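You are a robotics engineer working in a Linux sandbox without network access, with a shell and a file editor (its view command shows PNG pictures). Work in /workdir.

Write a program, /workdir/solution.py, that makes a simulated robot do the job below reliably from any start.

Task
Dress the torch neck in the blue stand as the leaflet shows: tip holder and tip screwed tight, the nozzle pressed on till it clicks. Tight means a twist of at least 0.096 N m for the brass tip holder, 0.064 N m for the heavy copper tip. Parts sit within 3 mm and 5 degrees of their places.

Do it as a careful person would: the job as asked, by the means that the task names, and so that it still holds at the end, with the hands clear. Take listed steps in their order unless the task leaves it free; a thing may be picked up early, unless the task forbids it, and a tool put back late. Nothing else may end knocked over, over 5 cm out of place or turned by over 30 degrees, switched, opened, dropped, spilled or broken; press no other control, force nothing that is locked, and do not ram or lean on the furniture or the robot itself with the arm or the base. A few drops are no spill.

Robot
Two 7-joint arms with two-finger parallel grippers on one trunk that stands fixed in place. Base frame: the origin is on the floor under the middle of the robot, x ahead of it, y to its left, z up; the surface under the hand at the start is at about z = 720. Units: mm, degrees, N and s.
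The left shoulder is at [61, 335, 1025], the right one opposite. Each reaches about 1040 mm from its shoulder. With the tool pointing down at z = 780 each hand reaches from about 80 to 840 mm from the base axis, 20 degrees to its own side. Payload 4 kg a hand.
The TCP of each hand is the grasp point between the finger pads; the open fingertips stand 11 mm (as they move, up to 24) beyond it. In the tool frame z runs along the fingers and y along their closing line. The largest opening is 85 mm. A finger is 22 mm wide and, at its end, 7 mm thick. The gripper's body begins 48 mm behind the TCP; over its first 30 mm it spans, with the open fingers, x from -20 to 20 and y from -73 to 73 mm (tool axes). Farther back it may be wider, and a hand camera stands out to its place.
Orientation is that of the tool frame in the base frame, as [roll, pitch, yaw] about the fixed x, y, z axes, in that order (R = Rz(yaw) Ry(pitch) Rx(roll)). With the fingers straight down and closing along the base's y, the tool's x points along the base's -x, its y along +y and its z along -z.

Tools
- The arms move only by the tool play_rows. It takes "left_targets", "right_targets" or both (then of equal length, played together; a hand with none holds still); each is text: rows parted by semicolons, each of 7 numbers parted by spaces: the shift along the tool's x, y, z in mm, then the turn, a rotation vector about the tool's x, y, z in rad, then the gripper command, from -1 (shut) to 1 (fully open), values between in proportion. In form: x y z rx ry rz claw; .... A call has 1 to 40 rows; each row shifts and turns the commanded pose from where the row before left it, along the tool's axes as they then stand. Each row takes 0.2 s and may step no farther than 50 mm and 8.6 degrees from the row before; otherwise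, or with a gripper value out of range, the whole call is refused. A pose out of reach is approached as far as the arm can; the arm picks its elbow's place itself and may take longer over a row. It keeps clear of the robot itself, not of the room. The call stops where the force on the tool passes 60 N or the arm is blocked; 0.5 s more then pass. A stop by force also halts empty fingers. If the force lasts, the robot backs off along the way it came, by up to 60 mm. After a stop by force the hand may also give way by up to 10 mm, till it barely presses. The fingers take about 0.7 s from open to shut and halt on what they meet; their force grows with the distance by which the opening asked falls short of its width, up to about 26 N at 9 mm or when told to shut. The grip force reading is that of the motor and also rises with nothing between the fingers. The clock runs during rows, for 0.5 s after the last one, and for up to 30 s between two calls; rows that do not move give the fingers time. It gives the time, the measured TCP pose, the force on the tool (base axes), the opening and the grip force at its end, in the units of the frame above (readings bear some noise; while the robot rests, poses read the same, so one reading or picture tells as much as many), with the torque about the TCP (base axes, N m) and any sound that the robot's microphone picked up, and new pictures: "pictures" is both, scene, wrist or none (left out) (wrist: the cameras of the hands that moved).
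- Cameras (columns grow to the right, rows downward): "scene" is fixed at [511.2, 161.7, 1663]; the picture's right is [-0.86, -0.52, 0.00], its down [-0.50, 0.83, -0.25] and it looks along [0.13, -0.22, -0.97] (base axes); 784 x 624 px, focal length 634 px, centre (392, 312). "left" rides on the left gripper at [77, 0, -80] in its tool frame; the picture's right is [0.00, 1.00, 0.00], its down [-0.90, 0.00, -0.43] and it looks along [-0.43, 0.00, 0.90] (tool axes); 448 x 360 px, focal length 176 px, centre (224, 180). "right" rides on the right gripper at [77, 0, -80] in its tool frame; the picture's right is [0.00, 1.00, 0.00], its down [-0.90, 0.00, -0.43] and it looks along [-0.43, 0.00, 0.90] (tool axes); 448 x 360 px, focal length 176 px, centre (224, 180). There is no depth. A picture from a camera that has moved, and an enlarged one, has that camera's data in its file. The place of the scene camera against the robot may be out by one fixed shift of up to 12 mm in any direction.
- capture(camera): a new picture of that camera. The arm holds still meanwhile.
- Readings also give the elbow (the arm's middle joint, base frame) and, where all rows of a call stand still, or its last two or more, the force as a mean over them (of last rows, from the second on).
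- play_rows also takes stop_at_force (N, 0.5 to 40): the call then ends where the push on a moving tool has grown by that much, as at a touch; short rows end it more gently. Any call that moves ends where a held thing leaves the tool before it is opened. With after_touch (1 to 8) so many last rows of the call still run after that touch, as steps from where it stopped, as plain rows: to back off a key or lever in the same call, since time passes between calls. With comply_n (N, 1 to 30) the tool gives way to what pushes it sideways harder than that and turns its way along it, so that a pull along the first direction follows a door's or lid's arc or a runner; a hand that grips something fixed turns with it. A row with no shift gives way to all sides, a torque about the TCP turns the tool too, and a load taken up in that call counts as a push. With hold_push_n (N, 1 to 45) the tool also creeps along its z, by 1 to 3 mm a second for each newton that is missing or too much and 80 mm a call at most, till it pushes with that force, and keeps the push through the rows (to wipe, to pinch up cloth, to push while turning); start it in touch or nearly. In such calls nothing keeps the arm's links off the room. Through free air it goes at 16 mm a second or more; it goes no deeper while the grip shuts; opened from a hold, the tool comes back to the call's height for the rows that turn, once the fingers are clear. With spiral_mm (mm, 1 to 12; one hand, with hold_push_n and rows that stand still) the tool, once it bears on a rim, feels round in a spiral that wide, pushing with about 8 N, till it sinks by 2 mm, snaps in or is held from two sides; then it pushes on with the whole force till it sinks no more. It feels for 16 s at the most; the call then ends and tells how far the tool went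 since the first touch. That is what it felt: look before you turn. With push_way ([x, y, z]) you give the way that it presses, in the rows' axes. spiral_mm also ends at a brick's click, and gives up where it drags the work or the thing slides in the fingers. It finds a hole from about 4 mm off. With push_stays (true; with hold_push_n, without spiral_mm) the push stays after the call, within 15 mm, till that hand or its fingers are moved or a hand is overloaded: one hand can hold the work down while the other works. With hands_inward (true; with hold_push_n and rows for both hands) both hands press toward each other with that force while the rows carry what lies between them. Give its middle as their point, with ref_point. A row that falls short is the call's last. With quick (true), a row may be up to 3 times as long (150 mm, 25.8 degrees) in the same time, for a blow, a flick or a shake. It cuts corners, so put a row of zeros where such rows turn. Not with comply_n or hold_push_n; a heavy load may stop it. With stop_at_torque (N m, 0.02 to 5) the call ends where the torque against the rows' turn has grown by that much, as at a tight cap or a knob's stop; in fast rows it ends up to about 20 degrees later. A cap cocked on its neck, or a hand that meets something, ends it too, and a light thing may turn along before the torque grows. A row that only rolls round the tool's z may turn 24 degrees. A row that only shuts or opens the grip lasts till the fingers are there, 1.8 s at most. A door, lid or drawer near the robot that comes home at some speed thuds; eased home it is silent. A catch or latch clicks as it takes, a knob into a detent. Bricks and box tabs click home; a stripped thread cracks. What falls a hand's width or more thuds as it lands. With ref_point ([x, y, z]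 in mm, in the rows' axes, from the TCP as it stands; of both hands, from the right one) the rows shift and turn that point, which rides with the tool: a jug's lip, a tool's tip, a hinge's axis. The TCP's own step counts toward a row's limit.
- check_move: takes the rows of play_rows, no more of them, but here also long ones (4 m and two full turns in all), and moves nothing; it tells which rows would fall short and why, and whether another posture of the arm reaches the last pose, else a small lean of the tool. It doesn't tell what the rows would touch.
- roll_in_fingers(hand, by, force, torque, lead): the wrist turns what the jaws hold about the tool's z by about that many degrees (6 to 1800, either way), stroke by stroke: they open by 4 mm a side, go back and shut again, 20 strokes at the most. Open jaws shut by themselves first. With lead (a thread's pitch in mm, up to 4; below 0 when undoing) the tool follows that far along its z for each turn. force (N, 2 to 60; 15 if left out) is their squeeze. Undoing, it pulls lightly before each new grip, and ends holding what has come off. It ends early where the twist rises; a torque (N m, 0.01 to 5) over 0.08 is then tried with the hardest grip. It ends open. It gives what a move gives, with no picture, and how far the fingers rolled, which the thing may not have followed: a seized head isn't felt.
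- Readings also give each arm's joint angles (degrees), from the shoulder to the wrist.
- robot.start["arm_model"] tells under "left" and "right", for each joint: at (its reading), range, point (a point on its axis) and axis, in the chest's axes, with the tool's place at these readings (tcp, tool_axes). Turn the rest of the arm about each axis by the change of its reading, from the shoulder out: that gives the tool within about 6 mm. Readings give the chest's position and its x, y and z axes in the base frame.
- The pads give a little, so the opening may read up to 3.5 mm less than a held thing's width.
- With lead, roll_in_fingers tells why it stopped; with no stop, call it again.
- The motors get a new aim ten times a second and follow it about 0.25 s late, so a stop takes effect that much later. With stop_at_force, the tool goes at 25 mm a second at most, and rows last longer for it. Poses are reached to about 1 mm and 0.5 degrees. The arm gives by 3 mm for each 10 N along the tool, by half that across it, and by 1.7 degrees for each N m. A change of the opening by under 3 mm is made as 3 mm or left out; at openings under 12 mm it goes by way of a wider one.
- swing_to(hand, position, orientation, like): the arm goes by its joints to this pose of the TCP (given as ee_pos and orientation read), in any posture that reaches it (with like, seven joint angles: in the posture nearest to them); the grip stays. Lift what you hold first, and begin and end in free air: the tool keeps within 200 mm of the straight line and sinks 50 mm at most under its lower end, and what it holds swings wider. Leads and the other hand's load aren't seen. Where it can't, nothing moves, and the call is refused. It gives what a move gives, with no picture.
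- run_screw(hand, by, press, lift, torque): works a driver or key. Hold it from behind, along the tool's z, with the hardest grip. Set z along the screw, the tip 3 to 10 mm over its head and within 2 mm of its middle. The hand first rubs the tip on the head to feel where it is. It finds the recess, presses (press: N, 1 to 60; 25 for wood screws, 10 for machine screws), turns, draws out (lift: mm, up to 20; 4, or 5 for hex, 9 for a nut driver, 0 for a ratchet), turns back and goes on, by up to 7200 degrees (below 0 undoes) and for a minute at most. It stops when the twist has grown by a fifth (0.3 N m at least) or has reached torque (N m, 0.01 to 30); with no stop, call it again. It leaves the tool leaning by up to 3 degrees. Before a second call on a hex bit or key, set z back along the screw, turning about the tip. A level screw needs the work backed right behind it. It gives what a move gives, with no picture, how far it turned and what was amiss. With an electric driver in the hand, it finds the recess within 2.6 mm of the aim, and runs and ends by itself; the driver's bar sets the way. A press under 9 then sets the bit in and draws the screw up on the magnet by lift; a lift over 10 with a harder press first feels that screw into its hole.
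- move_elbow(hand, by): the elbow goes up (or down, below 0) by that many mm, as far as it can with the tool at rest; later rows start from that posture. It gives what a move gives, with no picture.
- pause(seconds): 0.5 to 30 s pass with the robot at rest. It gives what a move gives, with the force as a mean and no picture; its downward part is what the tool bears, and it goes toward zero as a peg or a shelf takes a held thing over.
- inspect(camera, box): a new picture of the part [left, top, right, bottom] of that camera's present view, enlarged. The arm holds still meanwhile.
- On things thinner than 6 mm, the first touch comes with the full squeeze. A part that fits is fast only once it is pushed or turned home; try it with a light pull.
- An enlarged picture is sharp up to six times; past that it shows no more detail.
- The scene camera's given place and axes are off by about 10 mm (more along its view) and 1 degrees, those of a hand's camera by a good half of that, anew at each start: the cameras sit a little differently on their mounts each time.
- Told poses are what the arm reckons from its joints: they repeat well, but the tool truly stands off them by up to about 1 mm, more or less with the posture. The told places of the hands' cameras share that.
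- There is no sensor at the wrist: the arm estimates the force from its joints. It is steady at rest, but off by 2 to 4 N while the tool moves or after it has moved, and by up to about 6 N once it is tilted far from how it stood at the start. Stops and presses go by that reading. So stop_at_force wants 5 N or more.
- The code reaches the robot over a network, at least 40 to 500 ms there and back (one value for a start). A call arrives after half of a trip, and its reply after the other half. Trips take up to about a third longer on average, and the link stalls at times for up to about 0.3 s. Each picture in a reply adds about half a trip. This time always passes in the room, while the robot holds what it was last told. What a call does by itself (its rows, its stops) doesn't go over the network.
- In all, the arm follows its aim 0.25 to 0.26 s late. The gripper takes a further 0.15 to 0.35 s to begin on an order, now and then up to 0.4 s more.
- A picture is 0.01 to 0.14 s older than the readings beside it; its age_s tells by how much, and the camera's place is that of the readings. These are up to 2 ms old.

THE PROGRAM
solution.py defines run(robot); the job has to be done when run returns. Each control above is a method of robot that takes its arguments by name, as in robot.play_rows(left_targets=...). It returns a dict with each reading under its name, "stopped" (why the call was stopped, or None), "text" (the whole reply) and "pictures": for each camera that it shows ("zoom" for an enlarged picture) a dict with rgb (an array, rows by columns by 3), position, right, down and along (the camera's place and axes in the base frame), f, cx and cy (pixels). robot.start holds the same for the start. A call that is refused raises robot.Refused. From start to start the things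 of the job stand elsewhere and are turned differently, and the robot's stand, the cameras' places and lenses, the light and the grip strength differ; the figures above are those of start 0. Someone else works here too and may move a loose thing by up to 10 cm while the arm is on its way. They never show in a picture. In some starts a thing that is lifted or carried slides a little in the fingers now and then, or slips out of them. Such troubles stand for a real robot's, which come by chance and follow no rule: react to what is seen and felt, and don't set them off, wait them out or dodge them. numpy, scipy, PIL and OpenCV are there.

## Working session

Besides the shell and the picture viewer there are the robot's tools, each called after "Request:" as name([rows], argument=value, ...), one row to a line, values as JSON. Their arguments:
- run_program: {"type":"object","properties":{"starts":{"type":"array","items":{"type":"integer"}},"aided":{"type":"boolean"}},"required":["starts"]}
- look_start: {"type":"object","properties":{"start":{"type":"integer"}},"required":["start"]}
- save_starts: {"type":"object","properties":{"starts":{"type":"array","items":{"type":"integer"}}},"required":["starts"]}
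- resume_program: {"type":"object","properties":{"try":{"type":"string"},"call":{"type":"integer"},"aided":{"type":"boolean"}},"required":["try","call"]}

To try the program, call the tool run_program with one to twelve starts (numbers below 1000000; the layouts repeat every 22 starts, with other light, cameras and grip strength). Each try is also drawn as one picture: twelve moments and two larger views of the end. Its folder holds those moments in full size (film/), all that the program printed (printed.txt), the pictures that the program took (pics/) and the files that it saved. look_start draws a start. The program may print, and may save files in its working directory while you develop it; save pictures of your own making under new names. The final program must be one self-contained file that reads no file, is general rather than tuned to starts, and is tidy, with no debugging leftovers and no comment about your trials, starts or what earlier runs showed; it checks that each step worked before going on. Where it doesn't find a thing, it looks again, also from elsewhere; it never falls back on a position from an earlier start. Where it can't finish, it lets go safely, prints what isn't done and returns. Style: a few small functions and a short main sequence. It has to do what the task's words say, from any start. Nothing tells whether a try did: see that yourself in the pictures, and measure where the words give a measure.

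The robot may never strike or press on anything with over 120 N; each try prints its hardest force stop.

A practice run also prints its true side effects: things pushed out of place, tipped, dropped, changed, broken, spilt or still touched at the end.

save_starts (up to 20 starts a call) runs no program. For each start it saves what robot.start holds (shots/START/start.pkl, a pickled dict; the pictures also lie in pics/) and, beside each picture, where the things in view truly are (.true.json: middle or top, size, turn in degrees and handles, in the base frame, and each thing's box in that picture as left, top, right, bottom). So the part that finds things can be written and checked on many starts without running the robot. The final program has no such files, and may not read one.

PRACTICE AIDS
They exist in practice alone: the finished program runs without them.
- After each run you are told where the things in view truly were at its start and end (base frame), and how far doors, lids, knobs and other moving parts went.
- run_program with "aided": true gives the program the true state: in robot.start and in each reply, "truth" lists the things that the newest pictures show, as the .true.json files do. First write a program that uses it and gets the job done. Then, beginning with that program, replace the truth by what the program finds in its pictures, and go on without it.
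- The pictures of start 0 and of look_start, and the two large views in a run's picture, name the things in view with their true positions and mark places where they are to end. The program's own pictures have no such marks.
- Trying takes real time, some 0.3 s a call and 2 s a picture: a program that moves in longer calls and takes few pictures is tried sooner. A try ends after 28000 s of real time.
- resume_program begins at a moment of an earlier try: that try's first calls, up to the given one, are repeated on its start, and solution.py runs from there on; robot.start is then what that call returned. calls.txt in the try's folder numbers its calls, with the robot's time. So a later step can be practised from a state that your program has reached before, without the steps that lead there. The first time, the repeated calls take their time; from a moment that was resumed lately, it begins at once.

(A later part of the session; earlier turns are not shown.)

```bash
cd /workdir; cat dev/f_plan.py dev/g_find.py
```

```text
# ---------------------------------------------------------------- choosing a grasp

Grasp = namedtuple("Grasp", "cost arm tool part width direct")
ANGLES = np.add.outer([-180, -90, 0, 90], [-30, -20, -12, -6, 0, 6, 12, 20, 30, 45]).ravel()
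GAP = 3.0                               # between an open finger and the part


def diameter(part):
    return 2 * np.interp(np.mean(part.zone), *part.shape.outline.T)


def stations(arm, tool, rise):
    """Two poses to look from, to either side of a tool pose at the neck; rise would lift the hand over the neck."""
    back = shifted(along(tool, -60 * Z), Z * (20 if tool[2, 2] > -0.6 else rise))
    return [arm.drawn_in(along(back, side * Y)) for side in (70, -70)]


def standing(arm, held, point, rise):
    """The tool pose that stands the held part upright on a point and can lift it by rise, or None."""
    T = np.linalg.inv(held)
    way, out = T[:3, 2] + 0.1 * T[:3, 0], arm.outward(point)
    towards = np.degrees(np.arctan2(out[1], out[0]) - np.arctan2(way[1], way[0]))
    for aside in (0, -15, 15, -30, 30, -45, -60):
        low = shifted(spin(Z, towards + aside * arm.side) @ T, point)
        sides = stations(arm, low, rise)
        if arm.reaches(low, *sides, shifted(low, rise * Z), arm.drawn_in(shifted(sides[0], 100 * Z))):
            return low
    return None


def holds(part, slant):
    """Poses of the part held by its sides, its axis slanting so from the hand's, each with a cost."""
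    low, high = part.zone
    turned = along(spin(Y, 180 - slant), -Z * (low + high) / 2)
    contact = apply(turned, np.arange(low + 0.25, high, 0.5)[:, None] * Z)
    back = apply(turned, part.shape.surface())[:, 2].min()
    for x in np.arange(-8, 9) * max(2, (high - low) / 14):
        for z in range(int(-36 - back), 45):
            held, on_pad = shifted(turned, [x, 0, z]), contact + [x, 0, z]
            inside = np.min([11 - np.abs(on_pad[:, 0]), FINGERTIP - 1 - on_pad[:, 2], on_pad[:, 2]], axis=0)
            depth = np.clip(inside / 4, 0, 1)
            if depth.sum() > 4:
                centre = depth @ on_pad / depth.sum()
                lever = np.linalg.norm(centre - apply(held, part.shape.middle)) + abs(centre[0])
                yield held, 12 / depth.sum() + lever / 40


def ways_to_hold(arm, part, point, rise):
    """Tool poses in the part's frame: cost, pose, width between the pads, whether the part can be set on so."""
    width = diameter(part)
    for slant in ANGLES:
        options = list(holds(part, slant))
        reach = options and -35 <= slant <= 95 and standing(arm, options[len(options) // 2][0], point, rise) is not None
        for held, cost in options:
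            tool = np.linalg.inv(held)
            points = apply(tool, np.vstack([fingers(width), BODY]))
            free = points[np.hypot(*points.T[:2]) < 30, 2].min() > part.hem
            direct = reach and free and points[:, 2].min() + part.perch > -5
            if free or not part.shape.hexagon:
                yield cost + 2 * (not direct), tool, width, direct
    for side, x, z in np.ndindex(2, 7, 8) if part.shape.high < 60 else ():
        tool = along(frame(part.shape.middle, -X, Y * (2 * side - 1)), [6 - 2 * x, 0, -14 - z])
        yield 3 + abs(x - 3) / 10 + z / 10, tool, part.shape.high, False


def grasps(arm, part, T, point, rise):
    """All grasps from above that keep the fingers off what the part rests on; the best first."""
    floor = apply(T, part.shape.surface())[:, 2].min() + 1.2
    ends = [T, T @ pose(np.diag([1, -1, -1]), 2 * part.shape.middle)] if part.poses is RINGS else [T]
    rolled = np.array([end @ spin(Z, np.degrees(np.arctan2(end[2, 1], end[2, 0])) + roll) for end in ends for roll in ANGLES])
    found = []
    for cost, tool, width, direct in ways_to_hold(arm, part, point, rise):
        tools = rolled @ tool
        lowest = (tools[:, 2, :3] @ fingers(width + 2 * GAP).T).min(1) + tools[:, 2, 3]
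        for k in np.flatnonzero((tools[:, 2, 2] < -0.65) & (lowest > floor)):
            found.append(Grasp(cost + np.arccos(min(-tools[k, 2, 2], 1)) / 1.2, arm, tools[k], rolled[k], width, direct))
    return sorted(found, key=lambda grasp: grasp.cost)


def crowding(tree, tool, opening):
    """How near the hand comes to the obstacles, or to the leaflet that leans back behind the work."""
    body = apply(tool, BODY)
    near = [margin - np.minimum(tree.query(points, distance_upper_bound=margin)[0], margin)
            for points, margin in ((apply(tool, fingers(opening)), 3.5), (body, 12.0))]
    beyond = body[:, 0] - 0.4 * (body[:, 2] - TABLE) - max(tool[0, 3] + 20, 830)
    return (near[0] ** 2).sum() / 25 + (near[1] ** 2).sum() / 100 + max(beyond.max(), 0) / 10


def choose_grasp(arm, part, T, tree, point, rise, failed=()):
    """The best grasp that the arm reaches and that is unlike those that failed, or None."""
    best, reached, point = None, {}, point + 10 * arm.outward(point)
    for grasp in grasps(arm, part, T, point, rise):
        if best and grasp.cost >= best.cost:
            break
        key = grasp.tool[:3, :3].round(2).tobytes()
        if key not in reached:
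            reached[key] = arm.reaches(grasp.tool, along(grasp.tool, -70 * Z))
        if reached[key]:
            tips = apply(grasp.tool, fingers(grasp.width)[::20])
            alike = sum(np.abs(apply(tool, fingers(grasp.width)[::20]) - tips).mean() < 4 for tool in failed)
            cost = grasp.cost + crowding(tree, grasp.tool, grasp.width + 2 * GAP) + alike
            if not best or cost < best.cost:
                if not grasp.direct or standing(arm, np.linalg.inv(grasp.tool) @ grasp.part, point, rise) is not None:
                    best = grasp._replace(cost=cost)
    return best


# ---------------------------------------------------------------- finding things

COLLAR = 797.0                          # about how high the stand holds the neck's collar
LOOKOUTS = (640, 200, 15), (700, 60, 25), (640, 400, 15), (720, 250, 30)        # x, y to the arm's side, lean


class Job:
    """The robot and what it knows of the work."""

    def __init__(self, robot):
        self.arms = left, right = Arm(robot, "left"), Arm(robot, "right")
        left.other, right.other = right, left
        self.mishaps = Trouble, robot.Refused
        self.neck = None                # the pose of the neck's collar
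        self.fitted = STUD              # the shape of the neck with the parts that are fast
        self.loose = None               # the part that is on the neck, but not fast yet
        self.seen = {}                  # where each part was seen last, off the neck
        self.panoramas, self.stale = [], True

    @property
    def stack(self):
        return piled(self.fitted, self.loose.shape, self.loose.perch) if self.loose else self.fitted

    def nearer(self, point):
        return self.arms[int(point[1] < 0)]

    def on_neck(self, height):
        return self.neck[:3, 3] + Z * height

    def rise(self, part):
        """How far over its perch a part is clear of the neck."""
        return self.fitted.high + 20 - part.perch


def surveys(job):
    """Panoramas from both hands: those at hand, then new ones from one lookout after another."""
    if not job.stale:
        yield job.panoramas
    for x, y, lean in LOOKOUTS:
        views = []
        for arm in job.arms:
            T = frame(0, -Z, X) @ spin(Y, lean)
            arm.swing(shifted(T, np.array([x, y * arm.side, 1100]) - apply(T, CAMERA[:3, 3])))
            views.append(arm.panorama())
        job.panoramas, job.stale = views, False
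        yield views


def share(view, colour, places, radius):
    """How much of the picture around each place has a colour."""
    if (colour, radius) not in view.maps:
        view.maps[colour, radius] = cv2.blur(view.shows(colour), (int(2 * radius * view.scale(places[0])),) * 2)
    pixels = view.project(places)
    return sample(view.maps[colour, radius], pixels[None])[0] * ((pixels > 10) & (pixels < view.size - 10)).all(1)


def calibration_views(arm, point):
    """Pictures of a point from many sides."""
    base, views = pose(arm.leaning([point], Z * 85, 5)[0][:3, :3], point), []
    for lean, aside, roll, *local in ((0, 0, 0, 0, 0, 95), (0, 0, 0, 80, 0, 95), (0, 0, 0, 70, 70, 150), (0, 0, 0, 0, 0, 200),
                                      (0, 0, 90, 70, -70, 110), (0, 0, 90, 0, 0, 95), (0, 0, -90, 0, 0, 95),
                                      (35, 0, 90, 40, 0, 130), (35, 0, 0, 0, 0, 110), (15, 25, 0, 0, 0, 100), (15, -25, 0, 0, 0, 100)):
        T = arm.cleared(along(base @ spin(Y, lean) @ spin(X, aside) @ spin(Z, roll), -np.array(local)))
        if arm.solve(T) is not None:
            arm.swing(T)
            views.append(arm.look(point, 42))
    return views


def calibrate(job, arm, place):
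    """Finds the neck near a place, and with it how the arm's camera sits on its mount; gives its pose or None."""
    views = calibration_views(arm, place)
    T = pose(np.eye(3), place - job.stack.middle)
    for search in (20, 2):
        T, quality = fit(views, job.stack, T, search, tilt=(0.001,) * 3, mount=arm)
    note("calibrated", arm.name, T[:3, 3], quality, arm.mount[:3, 3], len(views))  #D
    if quality < 0.45 or abs(T[2, 3] - COLLAR) > 15:
        arm.mount = np.eye(4)
        return None
    return pose(np.eye(3), T[:3, 3])


def find_neck(job):
    """Looks for the neck over the stand's blue plate."""
    for views in surveys(job):
        found = [item for view in views for item in candidates(
            view, job.stack, ANY, [np.eye(4)], COLLAR + job.stack.middle[2],
            lambda places: share(view, BLUE, places * [1, 1, 0] + Z * (TABLE + 10), 30) > 0.35)]
        for score, place in sorted(found, key=lambda item: -item[0])[:2]:
            note("neck candidate", score, place)  #D
            if calibrate(job, job.arms[1], place) is not None:
                job.neck = calibrate(job, job.arms[0], place)
            if job.neck is not None:
                return
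    raise Lost("the neck was not found")


def likely_places(job, view, part):
    """A test for places that show the part's colour, and not the neck."""
    neck = view.project(np.array([job.on_neck(h) for h in np.linspace(-10, job.stack.high, 8)]))

    def likely(places):
        clear = np.linalg.norm(view.project(places)[:, None] - neck, axis=2).min(1) > 20 * view.scale(job.on_neck(0))
        return clear & (share(view, part.colour, places, 10) > 0.08)
    return likely


def identify(job, near, wide, part, place):
    """The part's pose near the place, and how well the pictures show it there; 0 if they show one like it."""
    places = block((-14, 14), (-14, 14), (-8, 18), 1.3) + place
    fits = {}
    for kind in PARTS:
        if kind.poses is part.poses and kind.colour == part.colour:
            guesses = [T for _, T in matches(wide, kind.shape, kind.colour, kind.poses, places)[:8]]
            fits[kind.name] = *best_fit(near, kind.shape, guesses), kind
    T, quality, kind = best_of(fits.values())
    note("identify", part.name, place, apply(T, kind.shape.middle), T[:3, 2], {k: round(v[1], 2) for k, v in fits.items()})  #D
    if quality > 0.6:
        job.seen[kind.name] = apply(T, kind.shape.middle)
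    return T, quality * (kind is part)


def examine(job, part, place, enough=0.55):
    """Looks at a place from five sides; gives the part's pose and the obstacles around it, or None."""
    arm, middle = job.nearer(place), np.array([min(place[0], 810) - 30, place[1], 1015])
    poses = arm.leaning([middle + 80 * heading(72 * k + 27) for k in range(5)], CAMERA[:3, 3])
    arm.swing(poses[0])
    near, wide = [], []
    for T in poses:
        arm.move(arm.cleared(T))
        near.append(arm.look(place, part.shape.high / 2 + 25))
        wide.append(arm.look(place, 110))
    keep("examine", part.name, near + wide, place)  #D
    T, quality = identify(job, near, wide, part, place)
    if quality < enough:
        return None
    job.seen[part.name] = apply(T, part.shape.middle)
    return T, obstacles(relief(wide), part.shape, T)


def find_part(job, part):
    """The part's pose and the obstacles around it; first where it was seen last, then all over the table."""
    if part.name in job.seen:
        found = examine(job, part, job.seen.pop(part.name), 0.48)
        if found:
            return found
        job.stale = True
    tried = list(job.seen.values())

    def promise(item):
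        score, place = item
        return score - 0.12 * (not 510 < place[0] < 850) - 0.25 * sum(np.hypot(*(place - other)[:2]) < 25 for other in tried)

    for count, views in enumerate(surveys(job)):
        places = [item for view in views
                  for item in candidates(view, part.shape, part.colour, part.poses, TABLE + 10, likely_places(job, view, part))]
        note("candidates", part.name, [(round(float(s), 2), *p[:2].round().tolist()) for s, p in sorted(places, key=promise)[::-1][:5]])  #D
        for _ in places[:4]:
            best = max(places, key=promise)
            if promise(best) < 0.36 - 0.05 * count:
                break
            tried.append(best[1])
            found = examine(job, part, best[1], max(0.58 - 0.06 * count, 0.45))
            if found:
                return found
    raise Lost(f"the {part.name} was not found")


def free_spot(job, arm):
    """The middle of the largest bare patch of the table within the arm's easy reach."""
    view = job.panoramas[job.arms.index(arm)]
    grid = np.stack(np.meshgrid(np.arange(500, 820, 2.0), np.arange(-100, 400, 2.0) * arm.side, TABLE), -1)[:, :, 0]
    edges = cv2.blur(np.float32(np.linalg.norm(np.dstack(view.slopes), axis=2) > 5 * view.grain), (5, 5))
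    bare = sample(cv2.blur(view.shows(GREY), (5, 5)) - 2 * edges, view.project(grid)) > 0.5
    room = cv2.distanceTransform(np.pad(np.uint8(bare), 1), cv2.DIST_L2, 5)[1:-1, 1:-1]
    room *= np.linalg.norm((grid - arm.pivots[1])[..., :2], axis=2) < 660
    return grid[np.unravel_index(room.argmax(), room.shape)]
```

```bash
cd /workdir; cat dev/h_do.py dev/dbg2.py dev/b.sh dev/mk.sh
```

```text
# ---------------------------------------------------------------- picking up and laying down

def picture(arm, shape, T):
    return arm.look(apply(T, shape.middle), (shape.high - shape.low) / 2 + 18)


def pick_up(part, grasp):
    """Takes a last look, grips the part and lifts it; gives its pose in the tool frame."""
    arm, shape, T = grasp.arm, part.shape, grasp.part
    arm.swing(along(grasp.tool, [-70, 0, -100]))
    arm.grip(grasp.width + 2 * GAP)
    views = [picture(arm, shape, T)]
    hover = shifted(along(grasp.tool, -25 * Z), 45 * Z)
    arm.move(arm.cleared(hover))
    arm.move(hover)
    views.append(picture(arm, shape, T))
    T, quality = fit(views, shape, T, 3, slack=(2, 2, 2), tilt=(0.05,) * 3)
    shift = apply(T, shape.middle) - apply(grasp.part, shape.middle)
    note("hover", part.name, quality, shift)  #D
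    if quality < 0.45:
        keep("hover", part.name, views, T)  #D
        raise Trouble(f"the {part.name} is no longer where it was seen")
    tool = shifted(grasp.tool, shift)
    if not arm.feel(along(tool, -25 * Z), 9, 5):
        arm.settle(along(tool, -25 * Z))
        if not arm.feel(tool, 7, 1.5):
            arm.settle(tool)
    note("down", part.name, arm.pose[:3, 3] - tool[:3, 3], arm.force, arm.width)  #D
    if np.linalg.norm(arm.pose[:3, 3] - tool[:3, 3]) > 2:
        raise Trouble(f"the fingers met something beside the {part.name}")
    views.append(picture(arm, shape, T))
    T, quality = fit(views, shape, T, slack=(1, 1, 1), tilt=(0.05,) * 3)
    keep("pick", part.name, views, T)  #D
    arm.grip(0)
    note("gripped", part.name, quality, arm.width, grasp.width, apply(np.linalg.inv(arm.pose) @ T, shape.middle))  #D
    if not -4 < arm.width - grasp.width < 2:
        arm.grip(grasp.width + 2 * GAP)
        raise Trouble(f"the fingers missed the {part.name}")
    held = np.linalg.inv(arm.pose) @ T
    arm.load, arm.grasp = apply(held, shape.surface()), grasp
    arm.move(shifted(arm.aim, 30 * Z), 6)
    return held


def in_hand(arm, part, held):
    """The held part's pose in the tool frame as the camera shows it now: between the pads it can slide and tilt."""
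    shape = part.shape
    middle = apply(held, shape.middle) * [1, 0, 1]
    held = along(frame(middle, held[:3, 2] * [1, 0, 1], held[:3, 0]), -shape.middle)
    view, before = picture(arm, shape, arm.pose @ held), arm.pose @ held
    limits = dict(tilt=(0.01, 0.2, 0.01), axes=arm.pose[:3, :3])
    guesses = [(arm.pose @ shifted(spin(Y, by), middle) @ shifted(held, -middle), 8) for by in (0, -12, 12)]
    T, quality = best_of(fit([view], shape, T, search, (3, 0.2, 3), **limits) for T, search in [(before, 0)] + guesses)
    slid = np.linalg.norm(view.project(T[:3, 3]) - view.project(before[:3, 3])) / view.scale(T[:3, 3])
    loose = apply(np.linalg.inv(arm.pose) @ T, shape.middle) - middle  #D
    if slid < 1:
        T, _ = fit([view], shape, before, slack=(0.3 + slid, 0.2, 0.3 + slid), **limits)
    note("in hand", part.name, quality, slid, loose, apply(np.linalg.inv(arm.pose) @ T, shape.middle) - middle, angle(T[:3, 2], before[:3, 2]), arm.width)  #D
    keep("inhand", part.name, [view], T)  #D
    if quality < 0.25:
        raise Trouble(f"the {part.name} has shifted in the fingers")
    held = np.linalg.inv(arm.pose) @ T
    arm.load = apply(held, shape.surface())
    return held


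def lay_down(job, arm):
    """Lays the held part on a bare patch of the table, turned so that it is easy to take again; gives the place."""
    spot = free_spot(job, arm)
    ways = np.column_stack([arm.grasp.tool[:3, 0], arm.grasp.part[:3, 2]])
    for by in sorted(range(0, 360, 20), key=lambda by: -(arm.outward(spot) @ spin(Z, by)[:3, :3] @ ways).min()):
        T = spin(Z, by) @ pose(arm.grasp.tool[:3, :3], 0)
        points = apply(T, np.vstack([arm.load, fingers(arm.width)]))
        T = shifted(T, spot - np.r_[apply(T, arm.load).mean(0)[:2], points[:, 2].min()])
        if arm.reaches(T, shifted(T, 70 * Z), arm.cleared(T)):
            break
    arm.swing(T)
    if not arm.feel(shifted(T, 10 * Z), 9, 8):
        arm.feel(shifted(T, -5 * Z), 5, 1)
    note("laid", spot, arm.pose[2, 3] - T[2, 3])  #D
    arm.grip(arm.width + 2 * GAP + 3)
    arm.move(along(arm.aim, -25 * Z), 5)
    return spot + 8 * Z


def roll_clear(arm, part, T, tree):
    """Rolls a lying part away from what it lies against, under the shut fingertips; gives its new place."""
    middle, across = apply(T, part.shape.middle), unit(np.cross(T[:3, 2], Z))
    away = max(across, -across, key=lambda way: tree.query(middle + 22 * way + 3 * Z)[0])
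    surface = apply(T, part.shape.surface())
    crest = surface[surface[:, 2] > surface[:, 2].max() - 0.6].mean(0)
    tools = [along(frame(crest - 3 * away, slope * arm.outward(middle) - Z, way), -FINGERTIP * Z)
             for slope in (0, 0.15, 0.3, 0.6) for way in (away, -away)]
    tool = next((tool for tool in tools if arm.reaches(tool, shifted(tool, 70 * Z))), tools[-1])
    arm.swing(tool)
    arm.grip(0)
    if arm.feel(shifted(tool, 10 * Z), 9, 6) or not arm.feel(shifted(tool, -8 * Z), 5, 1):
        raise Trouble(f"the fingers could not get at the {part.name}")
    note("rolling", arm.pose[2, 3] - tool[2, 3], arm.force)  #D
    arm.feel(shifted(arm.aim, 22 * away - Z), 12, 1)
    arm.move(shifted(arm.aim, 15 * Z), 2)
    return middle + 11 * away


def let_go(job, part):
    """Lays down the part if a hand still holds it, or else opens the fingers and draws them back."""
    for arm in job.arms:
        if arm.load is not None:
            job.seen[part.name] = lay_down(job, arm)
        elif arm.cleared(arm.aim)[2, 3] > arm.aim[2, 3] + 1:
            arm.grip(max(arm.opening, arm.width + 6))
            arm.move(along(arm.aim, -30 * Z), 8)


# ---------------------------------------------------------------- work on the neck

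def side_views(job, arm, poses):
    """A picture of the neck from each of the poses."""
    arm.swing(poses[0])
    views = []
    for T in poses:
        arm.move(T)
        views.append(picture(arm, job.stack, job.neck))
    return views


def aim_at_neck(job, arm, poses):
    """Measures the neck anew, with the arm standing much as it will for the work."""
    views = side_views(job, arm, poses)
    T, quality = fit(views, job.stack, job.neck, 5, slack=(3, 3, 1), tilt=(0.001,) * 3)
    note("neck", arm.name, T[:3, 3], quality)  #D
    keep("neck", "", views, T)  #D
    job.neck = pose(np.eye(3), T[:3, 3]) if quality > 0.3 else None
    if job.neck is None:
        job.stale = True
        raise Trouble("the neck is not where it was")


def upright(job, arm, part, held):
    """The tool pose that stands the held part on its perch."""
    tool = standing(arm, held, job.on_neck(part.perch), job.rise(part))
    if tool is None or apply(tool, BODY)[:, 2].min() < job.on_neck(-10)[2]:
        raise Trouble(f"the {part.name} has turned in the fingers")
    return tool


def set_on(job, arm, part, held):
    """Lowers the held part over or into what is on the neck, feeling for the way in, and lets go of it."""
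    top, rise = job.fitted.high, job.rise(part)
    aim_at_neck(job, arm, stations(arm, upright(job, arm, part, held), rise))
    held = in_hand(arm, part, held)
    tool = upright(job, arm, part, held)
    arm.move_over(shifted(tool, rise * Z))
    across, height = tool[:3, 1], top + 1
    for ahead, aside in TRIALS:
        arm.settle(shifted(tool, ahead * np.cross(across, Z) + aside * across + Z * (height + 4 - part.perch)))
        goal = shifted(arm.aim, Z * (part.perch - height - 9))
        for _ in range(3):
            before = arm.force  #D
            touched = arm.feel(goal, 5, 1.2)
            height = (arm.pose @ held)[2, 3] - job.neck[2, 3]
            note("lowered", part.name, ahead, aside, touched, height, (arm.pose @ held)[:2, 3] - job.neck[:2, 3], arm.force - before)  #D
            if height < top + 1.5:
                break
        if height < part.entry:
            arm.grip(diameter(part) + 10)
            job.loose = part
            arm.clear = arm.other.clear = max(CLEAR, job.on_neck(height + part.shape.high + 15)[2])
            arm.move(along(arm.aim, -50 * Z), 10)
            return
        arm.move(shifted(arm.aim, 5 * Z))
    raise Trouble(f"the {part.name} would not go on")


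TRIALS = [(0, 0), (1, 0), (-1, 0), (0, 1), (0, -1), (0, 0), (2, 0), (-2, 0), (1.5, 1.3), (-1.5, -1.3), (1.5, -1.3), (-1.5, 1.3)]


def over_neck(job, arm, lean, degrees, height):
    """The tool over the neck, turned so far from outward, with its lowest fingertip at a height."""
    T = spin(Z, degrees) @ frame(0, -Z, arm.outward(job.on_neck(0))) @ spin(Y, lean)
    return shifted(T, job.on_neck(height) - np.r_[apply(T, 14 * Z)[:2], apply(T, fingers(14))[:, 2].min()])


def stance(job, height):
    """The arm, the lean and the half stroke with which to work on the neck from above."""
    for lean, half in ((0, 90), (10, 60), (18, 60), (18, 30), (28, 30), (38, 30)):
        for arm in job.nearer(job.on_neck(0)), job.nearer(job.on_neck(0)).other:
            if arm.reaches(*(over_neck(job, arm, lean, turned, height + 25) for turned in (-half, 0, half))):
                return arm, lean, half
    raise Lost("the neck is out of reach")


def height_on_neck(job, arm, part):
    """How high the loose part sits on the neck, as the camera shows it."""
    shape, top = part.shape, job.fitted.high
    views = side_views(job, arm, stations(arm, over_neck(job, arm, 15, 0, job.stack.high), 10))
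    starts = [shifted(job.neck @ spin(Z, by), Z * height) for height in np.arange(part.seat, top + 3, 3)
              for by in ((0, 20, 40) if shape.hexagon else (0,))]
    T, quality = best_of(fit(views, shape, T, slack=(1, 1, 3), tilt=(0.03,) * 3) for T in starts)
    note("sits", part.name, T[:3, 3] - job.neck[:3, 3], angle(T[:3, 2], Z), quality)  #D
    keep("sits", part.name, views, T)  #D
    if quality < 0.3:
        job.loose, job.stale = None, True
        raise Trouble(f"the {part.name} is not on the neck")
    return T[2, 3] - job.neck[2, 3]


def screw_tight(job, part):
    """Turns the part stroke by stroke until the twist stops three strokes in a row; tells whether it did."""
    height, lead, torque = part.thread
    arm, lean, half = stance(job, height)
    opening = 2 * part.shape.outline[:, 1].max() + 11

    def tool(turned, rise=0):
        return over_neck(job, arm, lean, turned, height + rise + lead * turned / 360)

    aim_at_neck(job, arm, stations(arm, tool(0), 40))
    arm.grip(opening)
    arm.move_over(tool(0, 45))
    arm.settle(tool(0))
    start, now, total, stops = half, 0, 0, 0
    while stops < 3 and total < 2400:
        arm.follow([tool(turned) for turned in np.linspace(now, start, int(abs(start - now) / (8 if lean else 20)) + 2)[1:]])
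        arm.settle(tool(start))
        arm.grip(0)
        t0, f0 = SPY.last[arm.name + "_ft_torque"][2], arm.force  #D
        if arm.width < 8:
            raise Trouble(f"the fingers missed the {part.name}")
        stroke = [tool(turned) for turned in np.arange(start - 4, -half - 1, -4)]
        stopped = arm.follow(stroke, stop_at_torque=torque)["stopped"]
        now = np.degrees(rotvec(arm.pose[:3, :3] @ tool(0)[:3, :3].T)[2])
        total, stops = total + start - now, stops + 1 if stopped and start - now < 35 else 0
        strokes.append(f"{start - now:.0f}{'!' * bool(stopped)}/{SPY.last[arm.name + '_ft_torque'][2] - t0:.2f}/{arm.width:.1f}/{np.linalg.norm(f0[:2]):.0f}")  #D
        arm.grip(opening)
        start = now + 60 * max((half + 15 - now) // 60, 1) + 4 * bool(stopped)
    note("screwed", part.name, arm.name, lean, half, total, " ".join(strokes)); strokes.clear()  #D
    arm.follow([tool(turned) for turned in np.linspace(now, 0, 14)])
    arm.move(tool(0, 45), 10)
    return stops == 3


def press_home(job, part):
    """Presses on the nozzle's rim with the fingertips until it clicks; tells whether it did."""
    arm, lean, _ = stance(job, part.shape.high + 10)
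    aim_at_neck(job, arm, stations(arm, over_neck(job, arm, lean, 0, part.shape.high), 30))
    tool = over_neck(job, arm, lean, 0, part.shape.high)
    tips = apply(tool, fingers(12))
    tool = shifted(tool, job.on_neck(part.shape.high) - tips[tips[:, 2] < tips[:, 2].min() + 0.3].mean(0))
    arm.grip(12)
    arm.move_over(shifted(tool, 40 * Z))
    arm.feel(shifted(tool, -3 * Z), 5, 1.5)
    before, clicked = arm.force[2], False
    for _ in range(40):
        clicked |= "click" in arm.follow([shifted(arm.aim, -Z)])["text"]
        note("press", arm.pose[2, 3] - tool[2, 3], arm.force[2] - before, arm.force[:2], clicked)  #D
        if arm.force[2] - before > 35:
            break
    arm.move(shifted(tool, 40 * Z), 10)
    return clicked


# ---------------------------------------------------------------- the job

def fetch(job, part, failed):
    """Finds the part and sets it on the neck, or, if it lies badly for that, first brings it to lie better."""
    T, tree = find_part(job, part)
    grasps = []
    for arm in job.nearer(T[:3, 3]), job.nearer(T[:3, 3]).other:
        if all(grasp.cost > 3 for grasp in grasps):
            grasps += filter(None, [choose_grasp(arm, part, T, tree, job.on_neck(part.perch), job.rise(part), failed)])
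    grasp = min(grasps, key=lambda grasp: grasp.cost, default=None)
    note("grasp", [(g.arm.name, round(float(g.cost), 2), bool(g.direct), round(angle(g.tool[:3, 2], -Z)), round(angle(g.tool[:3, 2], -g.part[:3, 2]))) for g in grasps])  #D
    if abs(T[2, 2]) < 0.5 and (not grasp or grasp.cost > 8):
        job.seen[part.name] = roll_clear(job.nearer(T[:3, 3]), part, T, tree)
        return
    if not grasp:
        raise Trouble(f"the fingers can't get at the {part.name}")
    failed.append(grasp.tool)
    held = pick_up(part, grasp)
    failed.pop()
    if grasp.direct:
        set_on(job, grasp.arm, part, held)
    else:
        job.seen[part.name] = lay_down(job, grasp.arm)


def fasten(job, part):
    """Screws or presses the loose part home, and checks that it sits."""
    arm = next((arm for arm in job.arms if not arm.parked), job.arms[0])
    height = height_on_neck(job, arm, part)
    if height > part.perch + (25 if part.shape is NOZZLE else 2.5):
        job.loose, job.seen[part.name] = None, job.on_neck(height) + part.shape.middle
        raise Trouble(f"the {part.name} is stuck {height - part.perch:.0f} mm too high")
    if part.thread or part.shape is NOZZLE:
        done = screw_tight(job, part) if part.thread else press_home(job, part)
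        arm = next(arm for arm in job.arms if not arm.parked)
        if height_on_neck(job, arm, part) > part.seat + 2.5 or not done:
            if part.shape is NOZZLE: raise Lost("probe")  #D
            raise Trouble(f"the {part.name} is not home yet")
    job.fitted, job.loose = piled(job.fitted, part.shape, part.seat), None


def fit_part(job, part):
    """Brings a part to the neck and makes it fast; after a mishap it lets go, looks and tries again."""
    failed = []
    for _ in range(9):
        try:
            let_go(job, part)
            if job.neck is None:
                find_neck(job)
            if not job.loose:
                fetch(job, part, failed)
            if job.loose:
                return fasten(job, part)
        except job.mishaps as mishap:
            print(f"Trying again with the {part.name}: {mishap}")
            note("trouble", mishap, truth(part.name), tb())  #D
            if SPY.n > LIMIT: break  #D
    raise Lost(f"the {part.name} could not be fitted")


def run(robot):
    robot = spy(robot)  #D
    job, to_do = Job(robot), list(PARTS)
    restore(job, to_do)  #D
    try:
        for arm in job.arms:
            arm.unfold()
        while to_do:
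            fit_part(job, to_do[0])
            note("DONE", to_do[0].name, truth(to_do[0].name)); store(job, to_do)  #D
            to_do.pop(0)
    except (Lost, *job.mishaps) as reason:
        print(f"Not done: {', '.join(part.name for part in to_do)}, as {reason}.")
        note(reason, tb())  #D
        with suppress(*job.mishaps):
            let_go(job, to_do[0])
    for arm in job.arms:
        with suppress(*job.mishaps):
            arm.park()


import pickle, time, sys, traceback, os, glob
np.set_printoptions(precision=2, suppress=True, linewidth=200)
SPY = None; strokes = []; LOG = open("log.txt", "w", buffering=1); CALLS = open("trace.txt", "w", buffering=1); LIMIT = 750
class Spy:
    def __init__(s, robot):
        s.r=robot; s.start=robot.start; s.Refused=robot.Refused; s.n=0; s.truth={}; s.last=robot.start; s.state=None
        if 'arm_model' not in s.start:
            k=os.getcwd().split('start')[-1]
            f=min((f for f in glob.glob(f'/workdir/runs/*_start{k}/state*.pkl')),key=lambda f:(round(abs(pickle.load(open(f,'rb'))['time']-s.last['time']),1),-os.path.getmtime(f)))
            s.state=pickle.load(open(f,'rb'));s.n=s.state['n'];print('restored',f,s.state['time'],s.last['time'])
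            s.start=s.state['start']
    def __getattr__(s,name):
        f=getattr(s.r,name)
        def g(**k):
            s.n+=1
            try: r=f(**k)
            except s.Refused as e:
                print(s.n,name,'REFUSED',e,str(k)[:300],file=CALLS);s.n-=1;raise
            if 'time' in r: s.last=r
            h=k.get('hand') or ('left' if 'left_targets' in k else 'right' if 'right_targets' in k else None)
            if h: print(s.n,name,h,r['time'],r[h+'_ee_pos'],r[h+'_orientation'],'F',r[h+'_force'],'w',r[h+'_width'],'J',r[h+'_joint angles'],r[h+'_elbow'],r.get('stopped') or '',file=CALLS)
            for t in r.get('truth') or []: s.truth[t['name'].split()[-1]]=t
            for l in r['text'].split('\n'):
                if any(w in l for w in ('sound','click','thud','crack','heard')): note('HEARD',l[:200],{a:r[a] for a in r if 'sound' in a})
            if r.get('stopped') and not k.get('stop_at_force') and not k.get('stop_at_torque'): note('STOPPED',name,r['stopped'])
            return r
        return g
def spy(robot):
    global SPY
    SPY=Spy(robot);return SPY
def note(*a):
    print(f"[{SPY.n} {SPY.last.get('time',0):.0f}s]",*[round(float(v),2) if isinstance(v,(float,np.floating)) else v for v in a],file=LOG)
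def truth(n):
    t=SPY.truth.get(n);return t and (t['centre'],t.get('tilt'))
def tb(): return ' '.join(f'{f.name}:{f.lineno}' for f in traceback.extract_tb(sys.exc_info()[2]))
def dump(v): return dict(rgb=np.uint8(np.clip(v.rgb,0,255)),position=v.told[:3,3],right=v.told[:3,0],along=v.told[:3,2],f=v.f,cx=v.centre[0]+.5,cy=v.centre[1]+.5,hand=v.arm.name,mount=v.arm.mount,white=v.arm.white,tool=v.arm.pose)
def keep(tag,name,views,T):
    pickle.dump(dict(T=T,truth=SPY.truth.get(name),views=[dump(v) for v in views]),open(f'k{SPY.n:04d}_{tag}_{name}.pkl','wb'))
FIELDS=('mount','white','clear','parked','aim','opening')
def store(job,to_do):
    pickle.dump(dict(time=SPY.last['time'],n=SPY.n,start=SPY.start,done=7-len(to_do),neck=job.neck,seen=job.seen,stale=job.stale,pan=[dump(v) for v in job.panoramas],arms=[{k:getattr(a,k) for k in FIELDS} for a in job.arms]),open(f'state{SPY.n:04d}.pkl','wb'))
def restore(job,to_do):
    s=SPY.state
    if not s: return
    r=SPY.pause(seconds=.5)
    for a,d in zip(job.arms,s['arms']):
        a.read(r);a.__dict__.update(d);a.unfold=lambda:None
    job.neck,job.seen,job.stale=s['neck'],s['seen'],s['stale'];job.panoramas=[View(p,a) for p,a in zip(s['pan'],job.arms)]
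    for _ in range(s['done']):
        p=to_do.pop(0);job.fitted=piled(job.fitted,p.shape,p.seat)
sh /workdir/dev/mk.sh a_base b_arm c_fit d_parts e_obst f_plan g_find h_do dbg2 "$@"
cd /workdir; cat $(for f in "$@"; do echo dev/$f.py; done) > solution.py; python3 -c "import ast;ast.parse(open('solution.py').read())"
```

```bash
cd /workdir/runs; ls | tail -20; head -c 3000 026_start1/log.txt; echo; grep -h "lowered spring\|sits spring" 026_start*/log.txt | cut -c1-170
```

```text
022_start7
022_start9
023_start0
024_start0
025_start3
025_start6
026_start0
026_start1
026_start10
026_start11
026_start2
026_start3
026_start4
026_start5
026_start6
026_start7
026_start8
026_start9
027_start0
028_start0
[33 33s] neck candidate 0.76 [ 634.03 -133.53  809.8 ]
[71 130s] calibrated right [ 635.36 -126.77  796.99] 0.88 [ 4.72 -1.5   9.56] 11
[112 283s] calibrated left [ 635.71 -128.    797.85] 0.87 [-3.73 -3.91 -5.1 ] 11
[112 283s] candidates insulator [(0.85, 687.0, 151.0), (0.52, 685.0, 155.0), (0.16, 480.0, 372.0), (0.13, 480.0, 121.0)]
[137 315s] identify insulator [686.57 150.81 730.  ] [684.78 151.82 738.64] [-0.   -0.01  1.  ] {'insulator': 0.92}
[137 315s] grasp [('left', 1.21, True, 12, 12)]
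[145 341s] hover insulator 0.96 [0.01 0.22 0.24]
[150 352s] down insulator [0.91 0.16 3.13] [-1.7  4.7  7.9] 26.4
[150 352s] trouble the fingers met something beside the insulator ([654.0, 160.0, 738.0], 3) fit_part:1289 fetch:1256 pick_up:1007
[179 390s] identify insulator [684.78 151.82 738.64] [669.86 159.79 726.41] [ 0.99 -0.09  0.05] {'insulator': 0.22}

[276 613s] lowered spring 0 0 True 20.3 [-0.03 -0.09] [ 1.4 -0.1 -0.3]
[287 633s] sits spring [ 0.4 -0.5 17.8] 1.26 0.53
[345 752s] lowered spring 0 0 True 19.92 [ 0.25 -0.29] [-1.9 -1.3  1.4]
[355 767s] sits spring [-0.09  0.38 13.43] 1.59 0.56
[273 547s] lowered spring 0 0 True 12.32 [-0.42  0.1 ] [ 0.9 -1.7  0.7]
[282 559s] sits spring [-0.26 -0.14 12.46] 0.76 0.75
[329 665s] lowered spring 0 0 True 12.04 [-0.03  0.46] [-0.1 -0.8  0.5]
[339 684s] sits spring [-0.1   0.01 12.59] 1.66 0.73
[274 610s] lowered spring 0 0 True 20.42 [ 0.2  -0.04] [ 0.5 -0.5 -1.1]
[285 630s] sits spring [ 0.15 -0.28 12.95] 0.97 0.76
[238 511s] lowered spring 0 0 True 20.51 [-0.01 -0.47] [2.1 2.  4.5]
[248 524s] sits spring [ 0.3  -0.04 12.01] 0.87 0.78
```

```bash
cd /workdir/runs; cat 027_start0/printed.txt | head -60; cat 028_start0/printed.txt | head -70; cat ../dev/t6.py ../dev/x0.py; grep -h "screwed" 026_start*/log.txt | cut -c1-700
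```

```text
time: 257.2
left_ee_pos: [556.6, 15.5, 845.5]
left_orientation: [170.4, -88.5, -29.9]
left_force: [0.0, -3.8, 1.1]
left_mean force: [0.1, -3.74, 1.1]
left_ft_torque: [0.05, 0.26, 0.64]
left_width: 32.4
left_finger_force: 0.1
left_joint angles: [-1.9, 81.8, -30.8, 128.1, 30.2, -95.7, 40.0]
left_elbow: [476.1, 350.1, 1088.0]
right_ee_pos: [639.9, -54.1, 859.6]
right_orientation: [-179.8, -0.3, 17.8]
right_force: [2.6, -0.6, 0.8]
right_mean force: [2.61, -0.59, 0.81]
right_ft_torque: [0.03, 0.32, -0.02]
right_width: 20.7
right_finger_force: 0.0
right_joint angles: [23.5, 54.6, -4.4, 54.0, 3.7, 71.1, -9.5]
right_elbow: [376.0, -198.1, 1269.0]
chest position: [-0.1, -0.1, 1024.8]
chest axes: [[1.0, 0.0, 0.0], [0.0, 1.0, 0.0], [0.0, 0.0, 1.0]]
rest .5 [-0.02, -0.03, -0.02, -0.02, -0.02, -0.02] rest 2 [-0.02, -0.03, -0.02, -0.02, -0.02] [156.0]
round 12.9 25.8 before [-0.07] held [0.06, -0.03, -0.04, -0.05] open [-0.06, -0.04, -0.06, -0.06] 0.04 [153.0]
round 12.9 25.8 before [0.01] held [-0.07, -0.07, -0.07, -0.08] open [-0.09, -0.08, -0.09, -0.08] 0.012 
round 12.9 25.8 before [0.01] held [0.05, -0.03, -0.02, -0.03] open [-0.04, -0.04, -0.04, -0.03] 0.03 
round 12.9 25.7 before [-0.16] held [-0.06, -0.06, -0.06, -0.06] open [-0.07, -0.06, -0.07, -0.06] 0.005 [152.0]
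round 12.9 25.9 before [-0.12] held [-0.12, -0.18, -0.16, -0.17] open [-0.17, -0.18, -0.17, -0.18] 0.017 
round 12.9 25.7 before [-0.04] held [-0.06, -0.09, -0.07, -0.09] open [-0.13, -0.12, -0.11, -0.13] 0.045 
hex 6 18.9 18.4 before [-0.21] held [-0.18, -0.21, -0.22, -0.21] open [-0.1, -0.09, -0.09, -0.09] -0.112 
hex 12 18.9 17.2 before [-0.18] held [-0.06, -0.06, -0.05, -0.02] open [-0.06, -0.07, -0.06, -0.07] 0.018 
hex 18 18.9 16.8 before [-0.07] held [0.01, 0.0, -0.01, -0.01] open [-0.09, -0.08, -0.08, -0.08] 0.08 
hex 24 19.1 16.8 before [-0.14] held [0.08, 0.0, -0.01, 0.02] open [-0.1, -0.1, -0.1, -0.09] 0.12 
hex 32 19.6 17.7 before [-0.09] held [0.32, 0.22, 0.26, 0.25] open [-0.03, -0.03, -0.03, -0.01] 0.288 
hex 40 19.6 18.9 before [-0.1] held [0.26, 0.18, 0.18, 0.2] open [-0.03, -0.03, -0.03, -0.04] 0.238 
hex 52 19.6 19.6 before [0.0] held [0.09, 0.02, 0.01, 0.02] open [-0.06, -0.06, -0.07, -0.05] 0.095 
[140.0]
round 8 0.04 
round 8 0.03 
round 8 0.05 150.0
round 16 0.02 
round 16 0.09 
round 16 0.04 148.0
round 24 0.01 
round 24 0.04 
round 24 0.03 148.0
hex 3 17.2 16.8 0.11 0.1 146.0
hex 6 17.2 16.8 0.15 0.11 143.0
hex 8 17.7 16.8 0.15 0.11 141.0
hex 10 17.9 17.2 0.29 0.21 140.0
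hex 12 17.9 17.2 0.36 0.33 140.0
hex 14 17.9 17.7 0.38 0.36 140.0
hex 17 17.9 17.9 0.28 0.3 140.0
hex 20 17.9 18.4 0.28 0.21 140.0

def run(robot):
    robot,L,R=setup(robot)
    L.other,R.other=R,L
    tz=lambda r: r['right_ft_torque'][2]
    def yaw():
        robot.capture(camera='left');return [t['yaw'] for t in robot.truth if 'holder' in t['name']][0]
    R.grip(24)
    a0=np.degrees(np.arctan2(R.pose[1,0],R.pose[0,0]))
    at=lambda a,h: frame(S['right']+Z*(h+24),-Z,heading(a0+a))
    for k,(step,opt) in enumerate([(8,{})]*3+[(16,dict(quick=True))]*3+[(24,dict(quick=True))]*3):
        R.settle(at(0,38));R.grip(0)
        c=tz(R.follow([at(-a,38) for a in range(step,49,step)],**opt))
        R.grip(20)
        print('round',step,round(c-tz(robot.last),3),yaw() if k%3==2 else '')
    R.grip(28);y0=yaw();s=-15+(y0-152)
    for d in (3,6,8,10,12,14,17,20):
        R.settle(at(s,38));R.settle(at(s,25.5));R.grip(0);w0=R.width
        n=int(d/8)+1
        c=tz(R.follow([shifted(at(s-d*(i+1)/n,0),R.aim[:3,3]-at(0,0)[:3,3]) for i in range(n)]));c2=tz(robot.pause(seconds=.5));w=R.width
        R.grip(28);o=tz(robot.last)
        print('hex',d,w0,w,round(c-o,3),round(c2-o,3),yaw())
import os
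def setup(robot,s=0):
    live=robot.start
    robot=Spy(robot)
    if 'arm_model' not in live or 'left' not in live['pictures']:
        robot.start=pickle.load(open(f'/workdir/shots/{s}/start.pkl','rb'))
    L,R=Arm(robot,'left'),Arm(robot,'right')
    if robot.start is not live:
        r=robot.pause(seconds=.5)
        for a in (L,R): a.read(r);a.aim=a.pose;a.opening=a.width if r[a.name+'_finger_force']<3 else 0
    L.mount=pose(turn(np.radians([-0.59,0.09,-0.01])),[2.32,0.89,2.65]);R.mount=pose(turn(np.radians([-0.35,-0.21,-0.18])),[0.44,-4.24,-2.87])
    return robot,L,R
def reach_of(w): return 24-57*(1-np.sqrt(1-(max(w/2-6,0)/57)**2))
S={'left':np.array([639.37,-53.24,797.4]),'right':np.array([639.97,-54.38,796.7])}
def park(a): a.swing(frame(np.array([520,330*a.side,1000.]),-Z,X))
def watch(R,h=20):
    z=unit(np.array([.55,.6,-.25]));p=S['right']+Z*h
    R.swing(frame(p-z*110-Z*15,z,Z))
def tr(robot,name):
    for t in robot.truth:
        if name in t['name']: print('  truth',t['name'],t['centre'],t.get('tilt'),t.get('yaw'))
[547 1210s] screwed holder right 0 90 1458.58 180/-0.09/16.8/1 53!/0.16/17.2/1 46!/0.04/16.8/2 208!/0.09/16.8/2 26!/0.19/16.8/3 61!/0.12/16.8/1 169!/0.04/17.2/3 180/0.01/16.8/1 38!/0.15/17.2/0 165!/-0.03/16.8/1 164/-0.03/16.8/1 125!/0.04/16.8/1 4!/0.06/17.2/0 33!/0.03/17.2/2 6!/0.22/17.2/1
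[459 932s] screwed holder left 0 90 771.61 180/-0.21/19.5/0 180/-0.09/19.5/2 180/0.08/19.5/0 166!/0.02/19.5/2 180/-0.06/17.2/1 180/-0.07/17.2/0 111!/0.14/17.2/2 166!/-0.11/16.8/1 119!/-0.19/16.8/3 9!/-0.06/17.2/1 4!/0.16/17.2/0 4!/0.08/17.2/2
[604 1239s] screwed holder left 10 60 2412.38 52!/-0.07/19.6/2 22!/-0.02/19.6/2 27!/0.09/19.2/2 96!/0.06/16.6/4 53!/0.08/16.6/2 98!/0.08/16.6/2 156/-0.07/16.6/2 4!/0.24/16.6/3 187/-0.09/16.6/1 119/-0.06/16.6/1 119/0.20/16.6/1 41!/0.15/16.6/3 7!/0.13/17.0/3 213!/0.09/16.6/3 108/-0.10/16.6/3 120/-0.11/16.6/4 86!/-0.36/16.6/1 7!/-0.11/16.6/5 2!/0.20/16.6/4 69!/-0.01/17.0/3 42!/-0.16/19.2/5 78!/-0.05/16.6/2 62!/0.04/16.6/3 63!/-0.08/16.6/2 66!/-0.09/16.6/2 68!/0.00/16.6/3 69!/-0.06/17.0/3 61!/-0.11/16.6/3 62!/-0.12/16.6/4 69!/-0.19/17.0/4 64!/-0.14/17.0/3 64!/-0.03/17.0/2 62!/-0.16/16.6/2
[814 1615s] screwed holder left 10 60 2455.55 30!/-0.11/17.0/3 3!/-0.01/17.0/3 66!/0.15/17.0/2 60!/-0.14/16.6/3 62!/-0.18/16.6/2 64!/-0.23/16.6/3 46!/-0.02/18.9/3 79!/0.02/16.6/2 62!/-0.10/16.6/2 61!/0.06/16.6/3 62!/-0.01/16.6/3 78!/-0.02/17.0/2 64!/0.05/17.0/2 42!/-0.05/19.2/4 81!/-0.17/16.6/3 62!/0.03/16.6/3 63!/-0.16/16.6/3 61!/0.03/16.6/2 61!/0.01/16.6/3 63!/0.09/16.6/4 65!/0.12/16.6/1 79!/0.11/17.0/2 60!/-0.24/16.6/2 62!/-0.03/16.6/3 70!/0.03/17.0/3 64!/0.00/17.0/4 63!/0.03/17.0/3 40!/-0.10/19.2/4 89!/0.03/17.0/1 41!/-0.06/19.2/7 64!/0.06/19.2/2 80!/-0.23/16.6/2 63!/-0.06/16.6/2 61!/-0.09/16.6/1 61!/0.06/16.6/1 66!/0.12/16.6/3 64!/-0.18/16.6/2 65!/-0.10/16.6/4 62!/-0.12/16.6/2 65!/0.04/
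```

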